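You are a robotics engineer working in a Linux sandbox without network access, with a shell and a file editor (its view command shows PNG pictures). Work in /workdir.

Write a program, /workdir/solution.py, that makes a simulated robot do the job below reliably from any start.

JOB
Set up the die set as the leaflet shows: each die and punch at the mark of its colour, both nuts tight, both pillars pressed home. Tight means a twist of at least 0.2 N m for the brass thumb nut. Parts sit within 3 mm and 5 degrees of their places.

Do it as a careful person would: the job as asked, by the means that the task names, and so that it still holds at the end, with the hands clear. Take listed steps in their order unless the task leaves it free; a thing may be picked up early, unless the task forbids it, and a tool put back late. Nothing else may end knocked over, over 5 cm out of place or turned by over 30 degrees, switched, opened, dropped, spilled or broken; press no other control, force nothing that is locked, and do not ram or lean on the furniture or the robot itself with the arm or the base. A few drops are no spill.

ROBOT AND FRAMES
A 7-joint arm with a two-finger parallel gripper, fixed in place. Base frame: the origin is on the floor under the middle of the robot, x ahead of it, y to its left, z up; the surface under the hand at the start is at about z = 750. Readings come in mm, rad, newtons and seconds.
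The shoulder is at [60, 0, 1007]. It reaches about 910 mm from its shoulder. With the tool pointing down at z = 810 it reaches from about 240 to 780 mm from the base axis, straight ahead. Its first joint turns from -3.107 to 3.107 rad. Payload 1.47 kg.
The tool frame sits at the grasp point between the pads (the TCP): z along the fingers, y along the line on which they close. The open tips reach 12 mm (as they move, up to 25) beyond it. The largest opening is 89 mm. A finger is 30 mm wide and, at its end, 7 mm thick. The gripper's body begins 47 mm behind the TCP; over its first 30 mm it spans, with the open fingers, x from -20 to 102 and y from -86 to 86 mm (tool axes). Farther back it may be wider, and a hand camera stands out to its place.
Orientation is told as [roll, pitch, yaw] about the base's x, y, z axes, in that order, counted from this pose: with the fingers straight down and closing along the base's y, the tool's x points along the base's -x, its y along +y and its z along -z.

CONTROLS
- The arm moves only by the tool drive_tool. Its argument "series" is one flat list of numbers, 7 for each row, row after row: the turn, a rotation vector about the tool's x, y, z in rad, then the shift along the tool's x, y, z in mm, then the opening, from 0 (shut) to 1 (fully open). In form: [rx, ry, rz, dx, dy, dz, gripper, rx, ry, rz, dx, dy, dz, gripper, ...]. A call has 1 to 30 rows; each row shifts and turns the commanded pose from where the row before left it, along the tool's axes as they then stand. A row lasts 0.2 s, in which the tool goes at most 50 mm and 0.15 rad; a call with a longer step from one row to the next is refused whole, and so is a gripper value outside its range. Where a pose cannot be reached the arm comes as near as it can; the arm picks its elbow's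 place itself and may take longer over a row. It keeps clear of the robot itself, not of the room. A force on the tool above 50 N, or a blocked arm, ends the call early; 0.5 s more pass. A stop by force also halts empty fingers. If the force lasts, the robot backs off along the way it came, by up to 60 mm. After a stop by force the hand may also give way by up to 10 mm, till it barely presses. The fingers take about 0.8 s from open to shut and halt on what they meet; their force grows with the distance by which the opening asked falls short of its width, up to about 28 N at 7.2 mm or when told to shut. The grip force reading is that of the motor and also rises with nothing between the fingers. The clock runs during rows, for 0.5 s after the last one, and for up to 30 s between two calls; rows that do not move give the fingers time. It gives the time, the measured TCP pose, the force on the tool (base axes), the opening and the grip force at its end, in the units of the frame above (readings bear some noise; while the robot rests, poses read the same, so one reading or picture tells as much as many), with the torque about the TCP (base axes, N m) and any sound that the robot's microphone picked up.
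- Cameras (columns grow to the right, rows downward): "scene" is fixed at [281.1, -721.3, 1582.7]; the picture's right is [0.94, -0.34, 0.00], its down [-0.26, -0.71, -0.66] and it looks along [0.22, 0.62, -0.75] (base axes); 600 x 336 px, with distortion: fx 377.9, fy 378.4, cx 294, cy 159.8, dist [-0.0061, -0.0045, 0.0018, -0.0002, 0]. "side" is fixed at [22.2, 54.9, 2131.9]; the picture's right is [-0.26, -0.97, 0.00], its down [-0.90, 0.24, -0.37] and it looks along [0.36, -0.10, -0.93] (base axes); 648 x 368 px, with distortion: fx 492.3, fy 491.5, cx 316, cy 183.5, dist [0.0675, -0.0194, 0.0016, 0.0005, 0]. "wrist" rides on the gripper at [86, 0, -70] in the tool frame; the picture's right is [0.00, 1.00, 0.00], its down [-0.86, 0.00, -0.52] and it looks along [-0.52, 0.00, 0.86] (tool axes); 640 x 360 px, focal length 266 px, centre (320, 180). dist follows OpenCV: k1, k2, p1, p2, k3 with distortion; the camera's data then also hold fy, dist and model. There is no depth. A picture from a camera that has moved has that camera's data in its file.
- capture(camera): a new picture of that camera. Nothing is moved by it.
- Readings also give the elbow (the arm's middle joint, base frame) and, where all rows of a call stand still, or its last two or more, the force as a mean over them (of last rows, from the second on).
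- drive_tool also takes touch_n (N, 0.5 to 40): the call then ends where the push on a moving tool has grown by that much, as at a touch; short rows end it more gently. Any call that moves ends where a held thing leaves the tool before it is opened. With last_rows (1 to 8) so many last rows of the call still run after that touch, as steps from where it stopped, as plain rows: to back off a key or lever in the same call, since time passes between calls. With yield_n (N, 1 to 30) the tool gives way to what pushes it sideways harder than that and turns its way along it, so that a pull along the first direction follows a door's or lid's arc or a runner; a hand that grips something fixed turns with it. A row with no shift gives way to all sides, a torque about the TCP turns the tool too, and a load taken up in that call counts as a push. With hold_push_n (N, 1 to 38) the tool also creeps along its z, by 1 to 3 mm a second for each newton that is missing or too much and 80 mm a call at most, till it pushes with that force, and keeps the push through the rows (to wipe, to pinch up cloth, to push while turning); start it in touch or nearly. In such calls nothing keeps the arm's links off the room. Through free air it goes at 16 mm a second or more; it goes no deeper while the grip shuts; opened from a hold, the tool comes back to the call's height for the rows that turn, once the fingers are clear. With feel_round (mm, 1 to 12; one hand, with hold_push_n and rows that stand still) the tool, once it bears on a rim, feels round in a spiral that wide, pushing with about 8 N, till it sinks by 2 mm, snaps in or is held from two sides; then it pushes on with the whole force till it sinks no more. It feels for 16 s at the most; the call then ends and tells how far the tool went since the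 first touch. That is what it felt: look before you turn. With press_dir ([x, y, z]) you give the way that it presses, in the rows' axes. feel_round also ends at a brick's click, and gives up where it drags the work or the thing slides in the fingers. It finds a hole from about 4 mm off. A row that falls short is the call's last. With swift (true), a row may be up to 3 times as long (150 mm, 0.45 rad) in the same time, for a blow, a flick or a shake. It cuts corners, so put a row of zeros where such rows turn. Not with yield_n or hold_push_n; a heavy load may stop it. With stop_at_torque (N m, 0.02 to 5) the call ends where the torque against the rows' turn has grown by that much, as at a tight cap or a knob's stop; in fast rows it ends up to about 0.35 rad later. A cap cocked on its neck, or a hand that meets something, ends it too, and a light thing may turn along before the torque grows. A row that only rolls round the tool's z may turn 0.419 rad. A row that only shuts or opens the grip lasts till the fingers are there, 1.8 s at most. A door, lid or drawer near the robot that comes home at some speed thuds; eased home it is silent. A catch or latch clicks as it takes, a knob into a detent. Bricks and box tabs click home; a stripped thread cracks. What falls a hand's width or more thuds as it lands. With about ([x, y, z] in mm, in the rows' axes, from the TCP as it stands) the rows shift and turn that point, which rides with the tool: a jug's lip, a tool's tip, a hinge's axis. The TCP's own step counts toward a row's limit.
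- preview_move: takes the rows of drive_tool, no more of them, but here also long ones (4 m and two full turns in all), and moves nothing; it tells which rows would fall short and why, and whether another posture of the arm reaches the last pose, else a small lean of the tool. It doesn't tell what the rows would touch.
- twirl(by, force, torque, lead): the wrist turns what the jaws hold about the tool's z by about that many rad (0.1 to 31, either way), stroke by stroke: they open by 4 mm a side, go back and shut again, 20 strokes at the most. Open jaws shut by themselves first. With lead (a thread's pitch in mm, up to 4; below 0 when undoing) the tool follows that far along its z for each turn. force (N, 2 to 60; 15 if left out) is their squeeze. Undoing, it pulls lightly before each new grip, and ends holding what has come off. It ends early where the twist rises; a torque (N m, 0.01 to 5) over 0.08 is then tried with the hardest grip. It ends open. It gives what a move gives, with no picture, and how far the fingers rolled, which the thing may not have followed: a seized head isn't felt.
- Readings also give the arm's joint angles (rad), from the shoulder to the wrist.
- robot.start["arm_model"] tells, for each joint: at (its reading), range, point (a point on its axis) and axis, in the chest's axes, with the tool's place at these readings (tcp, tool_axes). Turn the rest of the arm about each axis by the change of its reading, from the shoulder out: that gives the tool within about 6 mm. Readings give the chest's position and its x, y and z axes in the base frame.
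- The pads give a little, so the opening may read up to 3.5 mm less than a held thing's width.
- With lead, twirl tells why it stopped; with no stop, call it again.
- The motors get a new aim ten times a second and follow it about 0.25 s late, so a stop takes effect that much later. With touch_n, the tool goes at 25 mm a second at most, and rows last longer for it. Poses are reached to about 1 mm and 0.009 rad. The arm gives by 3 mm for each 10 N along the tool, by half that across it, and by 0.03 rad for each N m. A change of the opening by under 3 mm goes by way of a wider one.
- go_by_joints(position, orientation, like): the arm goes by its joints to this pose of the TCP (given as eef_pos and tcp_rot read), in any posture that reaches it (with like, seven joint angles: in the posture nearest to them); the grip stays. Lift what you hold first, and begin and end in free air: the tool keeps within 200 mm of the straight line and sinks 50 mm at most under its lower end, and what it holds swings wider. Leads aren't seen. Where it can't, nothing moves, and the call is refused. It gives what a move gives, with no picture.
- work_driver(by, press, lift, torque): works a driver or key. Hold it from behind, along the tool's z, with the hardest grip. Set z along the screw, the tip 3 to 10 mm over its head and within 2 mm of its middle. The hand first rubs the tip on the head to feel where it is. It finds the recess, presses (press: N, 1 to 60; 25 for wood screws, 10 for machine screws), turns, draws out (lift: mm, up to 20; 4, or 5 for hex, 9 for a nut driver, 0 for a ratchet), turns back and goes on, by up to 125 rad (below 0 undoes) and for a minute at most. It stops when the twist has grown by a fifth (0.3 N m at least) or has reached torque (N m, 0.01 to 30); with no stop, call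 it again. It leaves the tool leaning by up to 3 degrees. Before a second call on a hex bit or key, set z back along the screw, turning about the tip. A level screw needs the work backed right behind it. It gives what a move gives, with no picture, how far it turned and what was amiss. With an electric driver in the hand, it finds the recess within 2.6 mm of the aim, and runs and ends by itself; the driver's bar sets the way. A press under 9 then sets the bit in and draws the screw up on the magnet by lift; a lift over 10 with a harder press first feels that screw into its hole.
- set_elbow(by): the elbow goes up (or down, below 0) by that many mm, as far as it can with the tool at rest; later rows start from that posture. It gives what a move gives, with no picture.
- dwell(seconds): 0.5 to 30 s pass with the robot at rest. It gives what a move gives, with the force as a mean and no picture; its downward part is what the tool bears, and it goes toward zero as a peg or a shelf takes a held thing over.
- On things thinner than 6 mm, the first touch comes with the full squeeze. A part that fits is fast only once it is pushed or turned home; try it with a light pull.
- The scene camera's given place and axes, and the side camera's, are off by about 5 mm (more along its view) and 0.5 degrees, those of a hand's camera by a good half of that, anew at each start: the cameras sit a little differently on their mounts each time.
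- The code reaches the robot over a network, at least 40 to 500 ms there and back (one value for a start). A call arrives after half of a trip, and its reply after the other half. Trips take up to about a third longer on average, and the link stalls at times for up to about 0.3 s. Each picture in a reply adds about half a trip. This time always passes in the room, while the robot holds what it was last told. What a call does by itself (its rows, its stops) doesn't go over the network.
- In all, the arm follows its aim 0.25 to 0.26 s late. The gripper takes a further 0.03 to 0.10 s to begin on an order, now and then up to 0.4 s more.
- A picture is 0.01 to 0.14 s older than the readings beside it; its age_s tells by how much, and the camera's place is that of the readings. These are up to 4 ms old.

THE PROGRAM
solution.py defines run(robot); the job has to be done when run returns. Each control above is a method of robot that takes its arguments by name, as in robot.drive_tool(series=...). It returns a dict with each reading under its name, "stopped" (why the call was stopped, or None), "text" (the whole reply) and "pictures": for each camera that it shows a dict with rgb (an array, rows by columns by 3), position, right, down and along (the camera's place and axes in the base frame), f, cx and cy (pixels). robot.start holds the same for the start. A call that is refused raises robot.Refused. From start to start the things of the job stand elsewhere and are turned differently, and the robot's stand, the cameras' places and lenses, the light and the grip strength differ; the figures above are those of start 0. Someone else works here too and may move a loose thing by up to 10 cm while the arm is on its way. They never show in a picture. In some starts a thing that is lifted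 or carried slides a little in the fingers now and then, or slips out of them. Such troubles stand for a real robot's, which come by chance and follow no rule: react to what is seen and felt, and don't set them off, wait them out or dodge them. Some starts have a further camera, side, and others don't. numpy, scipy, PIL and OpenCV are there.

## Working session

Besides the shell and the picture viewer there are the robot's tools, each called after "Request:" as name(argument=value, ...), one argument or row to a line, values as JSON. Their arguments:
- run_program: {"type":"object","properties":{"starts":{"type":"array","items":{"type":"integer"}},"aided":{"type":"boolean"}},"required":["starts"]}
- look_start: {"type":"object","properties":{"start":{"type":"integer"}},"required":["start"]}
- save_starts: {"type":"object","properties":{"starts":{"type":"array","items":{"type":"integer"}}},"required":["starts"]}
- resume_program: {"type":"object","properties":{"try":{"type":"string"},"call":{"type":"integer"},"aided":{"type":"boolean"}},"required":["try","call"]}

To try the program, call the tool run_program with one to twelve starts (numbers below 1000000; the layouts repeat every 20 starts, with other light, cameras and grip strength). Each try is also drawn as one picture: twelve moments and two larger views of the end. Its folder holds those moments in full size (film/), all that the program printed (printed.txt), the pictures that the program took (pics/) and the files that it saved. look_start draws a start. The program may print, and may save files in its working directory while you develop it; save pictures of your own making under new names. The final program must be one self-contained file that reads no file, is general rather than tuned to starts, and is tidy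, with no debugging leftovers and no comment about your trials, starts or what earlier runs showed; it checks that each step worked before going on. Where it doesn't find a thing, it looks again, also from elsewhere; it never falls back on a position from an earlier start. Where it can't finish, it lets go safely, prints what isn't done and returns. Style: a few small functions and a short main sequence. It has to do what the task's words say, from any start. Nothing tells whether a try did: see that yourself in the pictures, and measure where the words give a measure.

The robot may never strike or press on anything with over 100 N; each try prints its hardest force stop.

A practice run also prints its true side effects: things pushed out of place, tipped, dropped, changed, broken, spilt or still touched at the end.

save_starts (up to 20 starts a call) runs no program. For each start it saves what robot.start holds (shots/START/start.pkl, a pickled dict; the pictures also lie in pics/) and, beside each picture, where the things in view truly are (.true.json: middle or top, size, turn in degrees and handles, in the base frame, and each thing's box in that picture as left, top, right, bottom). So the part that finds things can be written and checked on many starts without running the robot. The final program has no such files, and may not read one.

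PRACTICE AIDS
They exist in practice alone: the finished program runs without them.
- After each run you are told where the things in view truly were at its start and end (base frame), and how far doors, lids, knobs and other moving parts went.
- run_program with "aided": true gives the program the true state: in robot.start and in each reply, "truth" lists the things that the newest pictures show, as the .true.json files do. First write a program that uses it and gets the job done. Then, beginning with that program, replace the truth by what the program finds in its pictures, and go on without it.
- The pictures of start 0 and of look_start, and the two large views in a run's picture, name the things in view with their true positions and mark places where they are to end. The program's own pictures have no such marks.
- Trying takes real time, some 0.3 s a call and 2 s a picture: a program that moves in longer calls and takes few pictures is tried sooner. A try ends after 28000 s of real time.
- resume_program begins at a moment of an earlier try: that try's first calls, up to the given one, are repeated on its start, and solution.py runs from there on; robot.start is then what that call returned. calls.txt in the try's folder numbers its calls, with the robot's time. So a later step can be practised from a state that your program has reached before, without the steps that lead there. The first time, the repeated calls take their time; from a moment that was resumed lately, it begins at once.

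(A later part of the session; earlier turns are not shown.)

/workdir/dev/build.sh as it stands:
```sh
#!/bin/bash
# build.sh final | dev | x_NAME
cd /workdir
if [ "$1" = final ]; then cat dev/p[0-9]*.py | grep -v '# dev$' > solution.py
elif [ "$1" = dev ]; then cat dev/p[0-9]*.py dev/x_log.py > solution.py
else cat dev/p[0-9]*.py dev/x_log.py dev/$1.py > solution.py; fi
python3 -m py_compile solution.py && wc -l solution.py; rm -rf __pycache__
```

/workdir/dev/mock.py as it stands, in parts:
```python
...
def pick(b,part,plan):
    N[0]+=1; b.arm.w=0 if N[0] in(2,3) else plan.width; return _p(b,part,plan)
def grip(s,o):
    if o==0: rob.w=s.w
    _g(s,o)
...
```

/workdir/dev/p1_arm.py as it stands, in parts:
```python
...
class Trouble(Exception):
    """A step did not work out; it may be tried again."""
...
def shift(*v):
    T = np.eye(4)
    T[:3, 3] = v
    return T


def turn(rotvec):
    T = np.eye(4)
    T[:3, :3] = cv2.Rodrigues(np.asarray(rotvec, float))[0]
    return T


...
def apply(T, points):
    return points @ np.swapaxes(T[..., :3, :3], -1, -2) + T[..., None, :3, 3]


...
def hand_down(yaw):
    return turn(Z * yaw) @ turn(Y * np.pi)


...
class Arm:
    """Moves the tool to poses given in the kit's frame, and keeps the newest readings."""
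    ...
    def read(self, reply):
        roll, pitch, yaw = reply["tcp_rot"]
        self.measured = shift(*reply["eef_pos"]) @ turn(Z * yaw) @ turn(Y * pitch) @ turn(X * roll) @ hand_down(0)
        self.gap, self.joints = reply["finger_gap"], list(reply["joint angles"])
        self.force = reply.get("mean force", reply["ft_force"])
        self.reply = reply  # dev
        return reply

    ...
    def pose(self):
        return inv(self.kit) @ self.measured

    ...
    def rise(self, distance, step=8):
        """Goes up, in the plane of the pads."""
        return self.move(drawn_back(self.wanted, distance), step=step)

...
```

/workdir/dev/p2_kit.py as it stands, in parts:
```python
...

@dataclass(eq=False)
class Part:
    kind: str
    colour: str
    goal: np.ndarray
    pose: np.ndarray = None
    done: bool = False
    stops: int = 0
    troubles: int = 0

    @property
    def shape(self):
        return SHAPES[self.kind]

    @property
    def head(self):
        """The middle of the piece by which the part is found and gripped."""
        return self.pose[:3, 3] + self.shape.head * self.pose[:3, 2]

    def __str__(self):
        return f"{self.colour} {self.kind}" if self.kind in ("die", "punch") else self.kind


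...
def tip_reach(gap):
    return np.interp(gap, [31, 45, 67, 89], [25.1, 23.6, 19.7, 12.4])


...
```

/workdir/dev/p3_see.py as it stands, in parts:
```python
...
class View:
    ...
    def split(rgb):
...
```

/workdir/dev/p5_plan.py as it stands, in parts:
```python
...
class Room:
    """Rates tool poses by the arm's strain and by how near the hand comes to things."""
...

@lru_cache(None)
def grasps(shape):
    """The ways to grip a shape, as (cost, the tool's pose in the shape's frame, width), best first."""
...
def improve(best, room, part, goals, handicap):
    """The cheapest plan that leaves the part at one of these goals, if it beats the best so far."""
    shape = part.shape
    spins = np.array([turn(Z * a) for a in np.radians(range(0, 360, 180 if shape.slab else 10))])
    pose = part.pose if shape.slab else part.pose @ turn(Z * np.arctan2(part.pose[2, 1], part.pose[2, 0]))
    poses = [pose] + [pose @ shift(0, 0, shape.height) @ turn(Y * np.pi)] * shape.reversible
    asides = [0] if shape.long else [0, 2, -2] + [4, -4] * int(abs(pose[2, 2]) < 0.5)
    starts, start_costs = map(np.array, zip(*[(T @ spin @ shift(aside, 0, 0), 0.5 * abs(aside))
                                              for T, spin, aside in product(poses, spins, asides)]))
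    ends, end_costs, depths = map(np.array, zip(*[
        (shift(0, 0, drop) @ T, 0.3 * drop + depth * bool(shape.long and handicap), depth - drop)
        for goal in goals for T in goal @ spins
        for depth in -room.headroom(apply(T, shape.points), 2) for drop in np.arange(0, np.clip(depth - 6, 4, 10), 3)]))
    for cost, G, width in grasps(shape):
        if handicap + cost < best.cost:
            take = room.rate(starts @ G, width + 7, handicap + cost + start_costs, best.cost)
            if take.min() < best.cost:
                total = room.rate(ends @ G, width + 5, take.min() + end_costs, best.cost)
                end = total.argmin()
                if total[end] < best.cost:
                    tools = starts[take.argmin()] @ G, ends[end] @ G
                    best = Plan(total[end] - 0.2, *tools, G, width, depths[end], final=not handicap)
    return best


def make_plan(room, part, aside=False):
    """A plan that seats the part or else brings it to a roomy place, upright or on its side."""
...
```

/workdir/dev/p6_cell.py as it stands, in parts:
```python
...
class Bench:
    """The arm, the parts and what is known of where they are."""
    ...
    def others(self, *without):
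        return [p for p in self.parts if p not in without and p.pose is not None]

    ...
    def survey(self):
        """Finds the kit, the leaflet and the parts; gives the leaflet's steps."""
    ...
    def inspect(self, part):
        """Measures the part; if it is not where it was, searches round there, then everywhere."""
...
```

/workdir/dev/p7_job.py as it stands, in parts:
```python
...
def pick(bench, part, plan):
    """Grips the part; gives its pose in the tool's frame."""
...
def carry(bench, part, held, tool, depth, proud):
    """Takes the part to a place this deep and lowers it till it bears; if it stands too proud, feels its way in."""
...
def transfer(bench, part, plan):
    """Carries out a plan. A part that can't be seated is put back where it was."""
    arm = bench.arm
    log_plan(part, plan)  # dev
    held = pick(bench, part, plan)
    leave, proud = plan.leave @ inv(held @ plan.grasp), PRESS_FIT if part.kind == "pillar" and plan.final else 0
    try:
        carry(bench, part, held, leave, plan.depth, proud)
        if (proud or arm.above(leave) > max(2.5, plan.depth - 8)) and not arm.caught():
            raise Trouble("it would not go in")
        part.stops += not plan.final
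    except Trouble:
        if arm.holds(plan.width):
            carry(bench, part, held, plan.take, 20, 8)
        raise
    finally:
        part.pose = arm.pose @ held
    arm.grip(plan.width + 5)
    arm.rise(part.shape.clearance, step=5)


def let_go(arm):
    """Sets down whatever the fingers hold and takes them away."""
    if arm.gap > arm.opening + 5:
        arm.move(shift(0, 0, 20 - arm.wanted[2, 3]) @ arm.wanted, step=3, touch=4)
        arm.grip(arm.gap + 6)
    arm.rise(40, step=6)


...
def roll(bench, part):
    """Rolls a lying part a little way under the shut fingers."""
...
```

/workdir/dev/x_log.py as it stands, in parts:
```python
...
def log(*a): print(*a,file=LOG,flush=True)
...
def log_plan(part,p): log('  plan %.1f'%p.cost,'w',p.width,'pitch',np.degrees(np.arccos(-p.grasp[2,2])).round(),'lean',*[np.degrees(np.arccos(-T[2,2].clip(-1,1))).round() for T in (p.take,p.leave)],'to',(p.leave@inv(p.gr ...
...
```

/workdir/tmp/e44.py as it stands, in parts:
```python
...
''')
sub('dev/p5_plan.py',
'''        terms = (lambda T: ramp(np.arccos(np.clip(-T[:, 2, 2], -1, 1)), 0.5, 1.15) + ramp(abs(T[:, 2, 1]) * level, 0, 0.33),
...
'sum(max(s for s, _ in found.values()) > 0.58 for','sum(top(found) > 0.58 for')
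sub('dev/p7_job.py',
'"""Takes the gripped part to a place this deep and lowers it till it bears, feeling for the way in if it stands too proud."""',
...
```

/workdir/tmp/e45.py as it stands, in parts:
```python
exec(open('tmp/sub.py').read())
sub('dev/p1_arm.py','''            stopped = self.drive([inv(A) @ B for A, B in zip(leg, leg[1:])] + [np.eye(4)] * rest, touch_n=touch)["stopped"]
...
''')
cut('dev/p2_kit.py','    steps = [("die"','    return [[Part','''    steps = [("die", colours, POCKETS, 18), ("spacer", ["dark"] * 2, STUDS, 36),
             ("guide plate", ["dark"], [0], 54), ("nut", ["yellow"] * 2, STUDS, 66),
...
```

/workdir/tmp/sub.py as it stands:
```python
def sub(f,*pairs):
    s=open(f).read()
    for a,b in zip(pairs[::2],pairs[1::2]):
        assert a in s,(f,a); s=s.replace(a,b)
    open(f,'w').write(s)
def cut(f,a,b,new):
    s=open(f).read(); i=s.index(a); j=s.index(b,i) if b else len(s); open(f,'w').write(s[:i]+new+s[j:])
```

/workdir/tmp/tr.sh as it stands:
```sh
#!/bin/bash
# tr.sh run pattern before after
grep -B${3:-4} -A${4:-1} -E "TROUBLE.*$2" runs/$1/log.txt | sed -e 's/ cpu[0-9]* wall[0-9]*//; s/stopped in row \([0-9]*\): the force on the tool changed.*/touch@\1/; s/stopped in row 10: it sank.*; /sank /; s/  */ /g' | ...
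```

View /workdir/tmp/v.png

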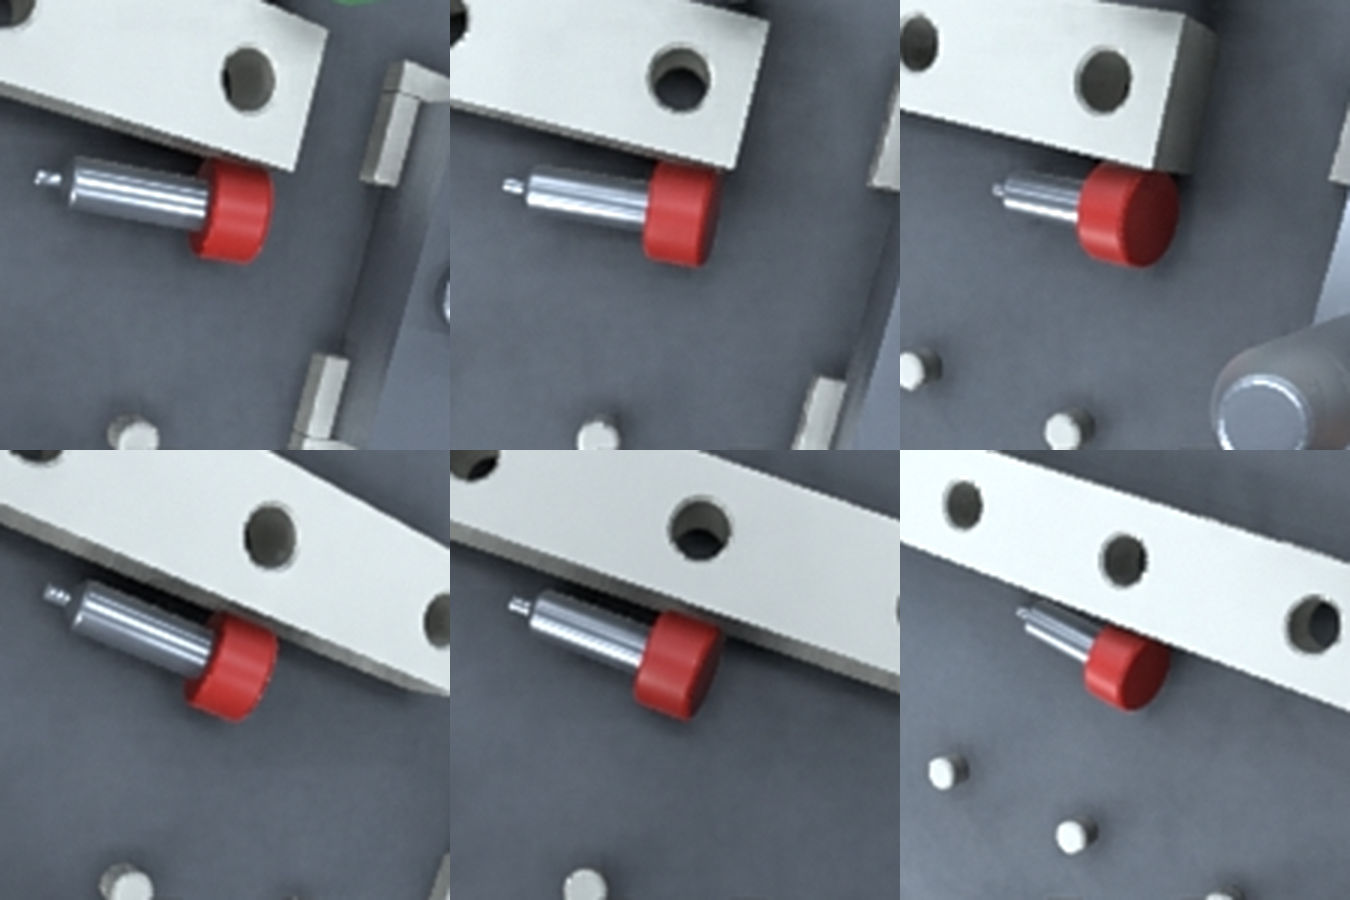

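```bash
cd /workdir; grep -c " roll \[" runs/*/log.txt | grep -v ":0"; for r in $(grep -l " roll \[" runs/02[13]*/log.txt runs/026_start10[0-5789]/log.txt runs/01[89]*/log.txt); do echo $r; grep -B1 -A3 " roll \[" $r | cut -c1-130 | head -24; done; echo; for s in 101 102 104; do echo == $s; tmp/tr.sh 026_start$s "" 5 8; done; echo == 106; tmp/tr.sh 026_start106 nut 4 8; echo == 109; tmp/tr.sh 026_start109 sleeve 4 8
```

```text
runs/018_start42/log.txt:1
runs/018_start47/log.txt:8
runs/018_start53/log.txt:4
runs/018_start57/log.txt:1
runs/023_start71/log.txt:1
runs/023_start72/log.txt:9
runs/026_start106/log.txt:2
runs/023_start71/log.txt
[1443s p128 cpu118 wall1849] red punch inspect [ 59.3 242.5  16.6] tilt 79
   roll [17.3  5.  -0. ] 1456.5 [-0.7 -0.9 -0.7] F [-1.8 -0.3  2.1] gap 0.0  
   rolled 1459.9 [17.1  4.   0.2] F [ 0.8 -0.1  0.8] gap 0.0  
  round red punch 0.82
[1473s p131 cpu125 wall1884] red punch inspect [ 67.8 244.8  16.6] tilt 79
runs/023_start72/log.txt
[1603s p130 cpu140 wall1951] pillar inspect [114.9 127.6  18.2] tilt 90
   roll [ -8.2 -16.    0. ] 1621.5 [ 0.5  0.4 -0.7] F [0.4 0.4 0.4] gap 0.0 stopped in row 15: the force on the tool changed by as
   rolled 1625.5 [-5.8 -8.3 -1.2] F [1.1 1.5 1.6] gap 0.0  
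  bar pillar 0.38
  bar pillar 0
--
[1758s p152 cpu156 wall2091] pillar inspect [115.4 127.4  18.7] tilt 90
   roll [-10.7 -21.5   0. ] 1775.4 [ 0.7 -0.2 -0.9] F [-0.6 -0.1 -0.8] gap 0.2 stopped in row 15: the force on the tool changed by
   rolled 1779.3 [-7.8 -7.4 -2.2] F [1.  1.3 1.1] gap 0.2  
  bar pillar 0.37
  bar pillar 0
--
[1798s p155 cpu162 wall2132] pillar inspect [100.8  21.8  15.2] tilt 90
   roll [-18.  -0.   0.] 1812.6 [-0.9  0.5 -4.3] F [ 0.9  0.6 -1.3] gap 0.0  
   rolled 1816.7 [-16.1   0.5  -6.8] F [0.9 0.5 0.9] gap 0.0  
  bar pillar 0.32
  bar pillar 0
--
[1964s p167 cpu175 wall2307] pillar inspect [115.  127.8  17.9] tilt 90
   roll [ -8.2 -16.    0. ] 1982.4 [-0.1  0.7 -0.8] F [-1.  -0.1  0.9] gap 0.0 stopped in row 15: the force on the tool changed by
   rolled 1986.4 [-5.8 -8.6 -0.9] F [ 0.   1.1 -0.4] gap 0.0  
  bar pillar 0.44
  bar pillar 0
--
runs/018_start42/log.txt
[1372s p141 cpu114 wall1385] pillar inspect [ 54.3 -27.6  32.4] tilt 90
   roll [24.   0.1 -0. ] 1385.1 [-0.1  0.5 -3.3] F [ 0.4  0.  -0.3] gap 0.2  
   rolled 1390.4 [ 23.9   0.8 -24.1] F [ 0.3 -0.   0.2] gap 0.2  
  bar pillar 0.73
[1407s p144 cpu116 wall1406] pillar inspect [  35.5 -244.6   12. ] tilt 0
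runs/018_start47/log.txt
[1941s p231 cpu154 wall1708] pillar inspect [-36.7 -62.5  46.6] tilt 81
   roll [-12.    0.6   0. ] 1953.7 [ 1.9  8.  35. ] F [-1.  -1.   1.9] gap 19.5 stopped in row 4: the force on the tool changed by
   rolled 1959.0 [-9.1  8.5 37.3] F [-0.6 -0.6  1.3] gap 16.7  
TROUBLE pillar stopped in row 7: the held thing left the tool; the commanded pose is now the measured one
   trouble 1963.0 [-79.5  66.4 156.8] F [0.2 1.4 0.2] gap 9.0 stopped in row 7: the held thing left the tool; the commanded pose i
--
[1979s p234 cpu157 wall1752] pillar inspect [-40.4 -61.1  40. ] tilt 80
   roll [-12.    0.3   0. ] 1990.5 [-0.2 -1.4 -3.9] F [1.2 0.2 0.3] gap 0.1  
   rolled 1995.9 [-11.9  -1.  -28.3] F [-0.1 -0.   0.1] gap 0.1  
  bar pillar 0.52
[2012s p237 cpu160 wall1779] pillar inspect [-40.5 -61.2  39.3] tilt 80
   roll [-12.    0.2   0. ] 2024.2 [-0.9  0.1 -2.3] F [-0.3 -0.1 -0.3] gap 0.0  
   rolled 2029.5 [-12.3   0.2 -27.3] F [ 0.  -0.1 -0.1] gap 0.0  
  bar pillar 0.52
[2047s p240 cpu163 wall1813] pillar inspect [-40.5 -61.   39.5] tilt 80
   roll [-12.    0.3   0. ] 2058.4 [ 0.2 -0.4 -3.3] F [ 0.1 -1.3  0.6] gap 0.1  
   rolled 2063.7 [-11.6  -1.  -27.4] F [ 0.1 -0.2  0.2] gap 0.1  
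  bar pillar 0.52
[2082s p243 cpu166 wall1847] pillar inspect [-40.5 -61.2  38.7] tilt 80
   roll [-12.    0.3   0. ] 2093.5 [ 0.3 -0.8 -3.3] F [ 0.  -0.1  0. ] gap 0.0  
   rolled 2098.9 [-11.   -0.3 -26.8] F [-0.1  0.   0.1] gap 0.0  
  bar pillar 0.5
[2118s p246 cpu169 wall1883] pillar inspect [-40.6 -61.   38.7] tilt 80
   roll [-12.    0.3   0. ] 2129.2 [-0.5  0.3 -3.2] F [-0.4  0.6 -0.4] gap 0.1  
runs/018_start53/log.txt
[2638s p308 cpu177 wall2326] pillar inspect [-40.5 -64.2  38.8] tilt 85
   roll [-12.    0.4   0. ] 2654.6 [ 0.5 -0.2 -2.7] F [-0.4  0.5 -0.5] gap 0.2  
   rolled 2660.4 [-12.4   0.3 -19.1] F [-0.  -0.3  1.8] gap 0.2  
  bar pillar 0.44
  bar pillar 0.52
[2679s p311 cpu184 wall2361] pillar inspect [  31.1 -117.7   62.2] tilt 101
   roll [12.  -0.7 -0. ] 2693.5 [-0.1 -0.2 -3.1] F [-0.3  0.1 -0.2] gap 0.0  
   rolled 2699.6 [ 11.8  -1.3 -16.9] F [-0.7  0.1  2.2] gap 0.0  
  bar pillar 0.22
  bar pillar 0.45
--
[2839s p333 cpu200 wall2479] pillar inspect [118.7 -97.1   9.9] tilt 90
   roll [-24.    1.2  -0. ] 2854.2 [ 0.8 -0.8 -2.1] F [-0.6 -0.2  0.1] gap 0.2 stopped in row 15: the force on the tool changed by
   rolled 2860.2 [-4.2  0.2 -2. ] F [36.9 -7.   1.4] gap 0.2  
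TROUBLE pillar the arm fell short
   trouble 2862.1 [  83.9 -183.6   43.8] F [-0.2 -0.4 -0.6] gap 0.2  
--
[2882s p336 cpu202 wall2515] pillar inspect [117.  -96.6   9.9] tilt 90
   roll [-24.    1.2  -0. ] 2893.0 [-0.4 -0.2 -2.1] F [ 0.1 -0.4  1.5] gap 0.0  
   rolled 2899.0 [-3.2  0.6 -1.7] F [43.1 -7.8  1.4] gap 0.0  
TROUBLE pillar the arm fell short
   trouble 2901.3 [  80.4 -182.6   40.3] F [-0.1  0.   0.6] gap 0.0  
runs/018_start57/log.txt
[2373s p300 cpu159 wall2107] red punch inspect [ 70.9 295.5  16.6] tilt 79 true[-0.3 -0.5 -0.9] 79
   roll [21.  11.6 -0. ] 2389.9 [ 0.1 -0.2 -1.2] F [-0.4 -0.1  2.9] gap 0.0  
   rolled 2395.3 [ 20.7  11.5 -15.9] F [-0.2 -0.2  0.8] gap 0.0  
  round red punch 0.17
  lumps red [([121.0, 275.0, 12.0], {'punch': 0.66})]

== 101
[249s p33] yellow die inspect [ 0.4 18.6 18.1] tilt 0
 round red die 0.88
[264s p36] red die inspect [-187.8 304. 12. ] tilt 0
 plan 0.8 w 24.8 pitch 0.0 lean 0.0 0.0 to [ 0. 54. 18.] 1.0
 at take 272.7 [-0.2 -0.4 -0.5] F [-0.3 -0.6 0.2] gap 32.3 
TROUBLE red die the grip missed
 trouble 275.4 [-187.7 303.6 57.7] F [-0.2 -0. -0.3] gap 32.0 
 round red die 0
 lumps red [([-105.0, 288.0, 37.0], {'die': 0.85}), ([-34.0, 55.0, 43.0], {'die': 0.37})]
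 round red die 0.89
[316s p45] red die inspect [-105.3 288.3 12. ] tilt 0
 plan 0.8 w 24.8 pitch 0.0 lean 0.0 0.0 to [ 0. 54. 18.] 1.0
 at take 326.0 [0.2 0.1 0.4] F [ 0.4 0.1 -0.4] gap 32.0 
 down 341.3 [-0.3 -0.1 -0.2] F [0.8 0.1 1.1] gap 24.8 touch@15
== 102
 down 1204.7 [-0.2 0.6 8.2] F [ 0.7 0.6 -4.9] gap 14.1 touch@19
 caught [-4.6 4.2 0. ]
 bar 0.81
[1231s p96] pillar inspect [ 0. 122. 20.] tilt 0
 pressed False 1248.4 [5.7 1.4 1.9] F [-0.6 0.1 -0.3] gap 0.3 
TROUBLE pillar it is not fast
 trouble 1250.3 [ 5.2 123.7 182.6] F [-0.3 0. -0.7] gap 0.3 
 bar 0.77
[1264s p99] pillar inspect [ 0. 122. 20.] tilt 1
 pressed False 1281.7 [4.8 1. 0.8] F [ 0. 0.2 -0.4] gap 0.1 ['heard: snap']
 bar 0.92
[1296s p102] pillar inspect [ 35. -315. 12.] tilt 0
 plan 0.4 w 14 pitch 10.0 lean 10.0 10.0 to [ -0. -122. 20.] 1.0
 at take 1306.1 [-0.2 -0.1 0.6] F [ 0.2 -0.3 0. ] gap 21.0 
== 104
[1723s p153] blue punch inspect [ 4.8 -54.2 51.3] tilt 5
 bar 0.78
[1737s p156] striker plate inspect [-229.4 -2.2 5.6] tilt 9
 plan 2.6 w 44 pitch 0.0 lean 9.0 0.0 to [ 0. 0. 104.] 1.0
 at take 1756.0 [-0.7 -0. 8.3] F [-1.1 -0.4 1.2] gap 51.0 touch@9
TROUBLE striker plate the fingers met something
 trouble 1756.0 [-234.3 -2.2 39.3] F [-1.1 -0.4 1.2] gap 51.0 touch@9
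 bar 0.81
 bar 0.79
[1796s p162] striker plate inspect [-253.1 -65.6 -1.1] tilt 0
 plan 1.4 w 44 pitch 0.0 lean 0.0 0.0 to [ 0. 0. 104.] 1.0
 at take 1816.4 [-0.3 -0.2 0.6] F [-1. -0.1 -0.2] gap 50.5 
 down 1835.5 [ 0.5 -0.3 -1.3] F [-0.7 -0.5 -2.1] gap 44.4 touch@12
 bar 0.66
== 106
 round nut 0.9
[1095s p88] nut inspect [ -54.8 -312. 13.7] tilt 0
 plan 0.5 w 25.4 pitch 0.0 lean 0.0 0.0 to [ 0. -88. 73.5] 1.0
 at take 1102.7 [-0.5 -0.1 0.3] F [ 0.5 -0.1 -0.6] gap 32.6 
TROUBLE nut the grip missed
 trouble 1105.7 [ -55.3 -312. 42.5] F [-0. -0.2 -0.2] gap 32.1 
 round nut 0.06
 lumps yellow [([-72.0, -213.0, 22.0], {'nut': 0.86}), ([-40.0, 13.0, 47.0], {'nut': 0.32})]
 round nut 0.89
[1151s p98] nut inspect [ -72.3 -213.8 13.2] tilt 0
 plan 0.5 w 25.4 pitch 0.0 lean 0.0 0.0 to [ 0. -88. 73.5] 1.0
 at take 1159.7 [ 0.1 -0.2 -0.6] F [ 0.3 -0.2 -0.1] gap 31.8 
 down 1171.1 [-0.9 0.1 1.7] F [ 0.5 -0.3 1.2] gap 25.7 touch@11
== 109
 round sleeve 0.9
[1592s p148] sleeve inspect [-16.8 381.9 12.2] tilt 0
 plan 0.1 w 21.6 pitch 0.0 lean 0.0 0.0 to [ 0. 54. 66.] 1.0
 at take 1599.8 [-0.2 -0.3 15.6] F [ 0.7 -0.4 0.8] gap 28.2 touch@8
TROUBLE sleeve the fingers met something
 trouble 1599.8 [-17. 381.6 61. ] F [ 0.7 -0.4 0.8] gap 28.2 touch@8
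 round sleeve 0.07
 lumps orange [([-34.0, 356.0, 24.0], {'sleeve': 0.83}), ([-78.0, 137.0, 59.0], {'sleeve': 0.33})]
 round sleeve 0.87
[1642s p157] sleeve inspect [-34.2 356.4 12.2] tilt 0
 plan 0.2 w 21.6 pitch 0.0 lean 0.0 0.0 to [ 0. 54. 66.] 1.0
 at take 1650.5 [-0.1 0.3 0. ] F [-0.6 0.4 0.8] gap 28.2 
 down 1666.6 [ 0. -0.4 -0.4] F [0.1 0.1 0.8] gap 20.1 touch@11
```

```bash
cd /workdir; cat > tmp/plans.py <<'E'
import glob,re,sys,collections
rows=collections.defaultdict(list)
for f in sorted(sum((glob.glob(f'runs/{p}*/log.txt') for p in sys.argv[1:]),[])):
    s=int(re.search(r'start(\d+)',f)[1]); L=open(f).read().split('\n'); out=[]; cur=''
    for i,l in enumerate(L):
        m=re.match(r'\[\d+s.*?\] (.*) inspect.*tilt (\d+)',l)
        if m: cur=''.join(w[:2] for w in m[1].split())+m[2]
        m=re.match(r'  plan ([\d.]+) w ([\d.]+) pitch (\d+)',l)
        if m and float(m[1])>7: out.append(f'{cur}:{float(m[1]):.0f}/w{float(m[2]):.0f}/p{m[3]}')
        if l.startswith('   roll ['): out.append(cur+':ROLL')
        if l.startswith('TROUBLE'): out.append('!'+cur+':'+('drop' if 'left the tool' in l else l.split()[-1]))
    print(s%20,s,' '.join(out[:16]))
E
python3 tmp/plans.py 021 023 026 | sort -n
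```

```text
0 100 grdi90:9/w25/p65
0 60 grdi96:9/w25/p95 grdi90:7/w25/p50 !redi0:missed
1 101 yedi90:9/w25/p65 !redi0:missed
1 61 yedi90:9/w25/p65 !yedi0:drop !gupl0:drop !sl0:short !sl0:short !sl0:short !sl0:short !sl0:short !sl0:short !sl0:short
2 102 nu180:14/w25/p115 !pi0:fast
2 62 !pi0:drop nu180:14/w25/p115 !nu0:short !nu0:short !nu0:short !nu0:short !nu0:short !nu0:short !nu0:short !nu0:short !nu0:short !nu0:short !nu0:short !nu0:short !nu0:short !nu0:short
2 82 nu180:14/w25/p115 !nu90:drop
3 103 sl90:8/w22/p50 !sl0:drop
3 63 sp0:8/w20/p60 !pi0:in !pi0:found !pi0:found !pi0:found !pi0:found !pi0:found !pi0:found !pi0:found !pi0:found
4 104 !stpl9:something
4 64 !nu0:short
5 105 bldi90:9/w25/p85 bldi90:7/w25/p65 sp90:8/w20/p60 repu79:10/w23/p80
5 65 bldi90:9/w25/p85 !bldi90:missed bldi90:9/w25/p100 bldi90:7/w25/p65 sp90:8/w20/p60 !nu0:drop repu79:10/w23/p80 !blpu0:drop
6 106 yedi90:9/w25/p95 yedi90:7/w25/p30 bldi90:9/w25/p90 bldi90:8/w25/p65 !nu0:missed repu79:14/w52/p90 !repu79:missed repu79:14/w52/p90 !repu79:missed repu79:14/w52/p90 !repu79:drop repu79:15/w52/p90 !repu79:missed repu79:16/w52/p90 !repu79:missed repu79:17/w52/p90
6 66 yedi90:9/w25/p95 yedi90:7/w25/p30 bldi90:9/w25/p90 bldi90:8/w25/p65 !redi0:missed repu79:14/w52/p90 !repu79:missed !repu60:missed repu79:15/w12/p90
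7 107 grdi90:9/w25/p90 grdi90:7/w25/p40 bldi90:8/w25/p65 !gupl0:drop nu90:9/w25/p95 sl90:10/w22/p65 yepu79:13/w23/p115 !blpu0:drop blpu79:11/w23/p100 !stpl4:drop
7 67 grdi90:9/w25/p90 grdi90:7/w25/p40 bldi90:8/w25/p65 nu90:9/w25/p95 sl90:10/w22/p65 yepu79:13/w23/p115
8 108 !gupl0:drop
8 68 !nu0:drop
9 109 !yedi0:drop !nu0:drop !nu0:drop sl90:9/w22/p70 !sl0:something !blpu0:drop blpu79:13/w12/p60
9 69 sl90:9/w22/p70 !sl90:drop !sl0:missed
10 70 bldi90:9/w25/p85 !redi0:drop sl90:9/w22/p75 !sl90:drop sl90:8/w22/p80 !sl0:drop repu79:17/w12/p100
11 71 yedi90:9/w25/p90 yedi90:8/w25/p40 repu79:ROLL repu79:8/w23/p65
12 72 grdi90:9/w25/p65 !grdi90:drop grdi90:10/w25/p85 !grdi90:drop !pi0:down pi90:ROLL !pi90:it pi90:ROLL pi90:ROLL pi90:10/w14/p95 !pi90:something pi90:ROLL pi90:11/w14/p90 !pi90:missed pi90:ROLL !pi80:missed
13 73 !yedi0:missed !yedi0:drop repu79:8/w23/p65 !stpl0:in
14 74 yedi90:9/w25/p85 yedi90:7/w25/p30 sl90:13/w22/p75 repu79:15/w12/p85
15 75 yedi90:9/w25/p90 !yedi90:drop yedi90:8/w25/p55 grdi90:9/w25/p85 grdi90:7/w25/p35 !grdi90:drop grdi90:9/w25/p60 !gupl0:drop sl90:8/w22/p80
16 76 sp92:13/w18/p90 sl90:10/w22/p85
17 77 sp90:11/w20/p80 repu79:13/w23/p95
18 78 grdi90:8/w25/p65 sp90:9/w20/p80 !sp0:drop !gupl0:drop
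19 79 repu79:8/w23/p55
```

```bash
cd /workdir; cat > tmp/e46.py <<'E'
exec(open('tmp/sub.py').read())
cut('dev/p5_plan.py','@lru_cache(None)\ndef grasps','@dataclass\nclass Plan','''def side_grasps(shape):
    """Grips across one of the shape's drums, or across its slab."""
    tall = shape.height > 60
    for radius, low, high, _ in [(shape.slab[0], 0, 12, None)] if shape.slab else shape.drums:
        middles = range(low + 15, high - 15, 10) if high - low > 50 else [(low + high) / 2]
        axis, reach = np.outer(np.arange(low + 0.25, high, 0.5), Z), tip_reach(2 * radius)
        wider = shape.points[abs(shape.points[:, 0]) > radius + 1]
        for middle, pitch, x, depth in product(middles, np.radians(range(-180, 180, 5)),
                                               range(-12, 13, 6 if tall else 3), (-2, 0, 2, 4, 6, 8, 11)):
            G = shift(0, 0, middle) @ hand_down(np.pi / 2) @ turn(Y * pitch) @ shift(-x, 0, depth - reach)
            held, in_the_way = (np.sum((abs(p[:, 0]) < 15 + margin) & (p[:, 2] < reach + margin)) / 2
                                for p, margin in ((apply(inv(G), axis), -1.3), (apply(inv(G), wider), 2.5)))
            if held >= 3.5 and not in_the_way and not (tall and apply(inv(G), shape.points)[:, 2].min() < -33):
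                loose = (7 / held) ** 2 + tall * (15 / held + abs(middle - shape.height / 2) / 30)
                awkward = abs(pitch) + abs(x) / 20 + depth / 50 + 2 * (radius < shape.radius)
                yield loose + awkward, G, 2 * radius


def end_grasps(shape):
    """Grips on the end faces of a short part, or on those of its head, over the shank."""
    thinnest = shape.drums[0][0]
    low, depths = (0, (0, 3, 6)) if thinnest > 5 else (shape.neck, [-shape.drums[-2][0]])
    width = shape.height - low
    for x, depth in product(range(-10, 11, 5), depths):
        G = shift(0, 0, low + width / 2) @ turn(X * np.pi / 2) @ shift(-x, 0, depth - tip_reach(width))
        yield 5 + abs(x) / 20 - depth / 5, G, width


@lru_cache(None)
def grasps(shape):
    """The ways to grip a shape, as (cost, the tool's pose in the shape's frame, width), best first."""
    return sorted([*side_grasps(shape), *(() if shape.long else end_grasps(shape))], key=lambda grasp: grasp[0])


''')
sub('dev/p5_plan.py','''    for cost, G, width in grasps(shape):
''','''    for cost, G, width in grasps(shape):
        cost += part.failed_widths.count(width) ** 2 / 2
''')
sub('dev/p2_kit.py','    troubles: int = 0\n','    troubles: int = 0\n    failed_widths: tuple = ()\n')
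sub('dev/p7_job.py','''    held = pick(bench, part, plan)
''','''    part.failed_widths += (plan.width,)  # till it has worked
    held = pick(bench, part, plan)
''','''        part.stops += not plan.final
''','''        part.stops, part.failed_widths = part.stops + (not plan.final), ()
''')
E
python3 tmp/e46.py; cat > dev/x_punch.py <<'E'

def run(robot):
    bench = Bench(robot); arm=bench.arm
    steps=bench.survey(); p=[q for q in steps[6] if q.colour=='red'][0]
    def tr(f):
        try: f()
        except Trouble as e:
            log('TROUBLE',e); print('TROUBLE',e)
            with suppress(Trouble): let_go(arm)
    def aside(q):
        bench.inspect(q); plan=make_plan(Room(arm,bench.others(q)),q,True)
        if plan: transfer(bench,q,plan)
    for q in steps[0]+steps[5]+steps[6]:
        if q is not p and q.pose is not None and min(norm((q.head-p.head)[:2]),norm((q.head-p.pose[:3,3])[:2]))<56: tr(lambda:aside(q))
    def there_and_back(only):
        bench.inspect(p); p.failed_widths=(23.4,12)*5*only; plan=make_plan(Room(arm,bench.others(p)),p,True); p.failed_widths=()
        if not plan: raise Trouble('no plan')
        log_plan(p,plan); held=pick(bench,p,plan); log('  gap',arm.gap,arm.force)
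        carry(bench,p,held,plan.leave@inv(held@plan.grasp),plan.depth,0)
        carry(bench,p,held,plan.take,20,8); arm.grip(plan.width+5); arm.rise(30,step=5); print('OK',round(plan.width,1),round(plan.cost,1))
    for only in (0,1,1): tr(lambda:there_and_back(only))
    _p=Arm.press
    def rolled(force):
        bench.inspect(p); h=p.head
        Arm.press=lambda s,*f,**k:(_p(s,force,**k))
        try: roll(bench,p)
        finally: Arm.press=_p
        bench.inspect(p); log('ROLLED',force,p.head-h); print('ROLLED',force,p.head-h)
    for force in (4,9): tr(lambda:rolled(force))
E
dev/build.sh x_punch; sed -i 's/b.arm.w=0 if N\[0\] in(2,3)/b.arm.w=0 if N[0] in(2,3)/' dev/mock.py; OMP_NUM_THREADS=1 timeout 500 python3 -u dev/mock.py 026_start106; grep -E "plan|roll" /tmp/mock/log.txt | cut -c1-120
```

```text
1429 solution.py
TROUBLE the grip missed
TROUBLE the grip missed
OK 13.4 15.2
ROLLED 4 [-12.   -0.8   0. ]
ROLLED 9 [-12.   -0.8   0. ]
calls 121 pictures 27 95 s
  plan 3.2 w 23.4 pitch 0.0 lean 0.0 0.0 to [ 35. 200.  12.] 1.0
  plan 15.2 w 13.399999999999999 pitch 90.0 lean 23.0 11.0 to [-250.   325.7    4.6] 0.2
  plan 15.2 w 13.399999999999999 pitch 90.0 lean 23.0 11.0 to [-250.   325.7    4.6] 0.2
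  plan 15.2 w 13.399999999999999 pitch 90.0 lean 23.0 11.0 to [-250.   325.7    4.6] 0.2
   roll [-23.9  -1.6   0. ] 111 [-0.   0.1 -3. ] F [0 0 0] gap 0  ['heard: snap']
   rolled 113 [-24.   -1.4  -3. ] F [0 0 0] gap 0  
   roll [-23.9  -1.6   0. ] 118 [-0. -0. -3.] F [0 0 0] gap 0  ['heard: snap']
   rolled 120 [-23.9  -1.6  -3. ] F [0 0 0] gap 0  
```

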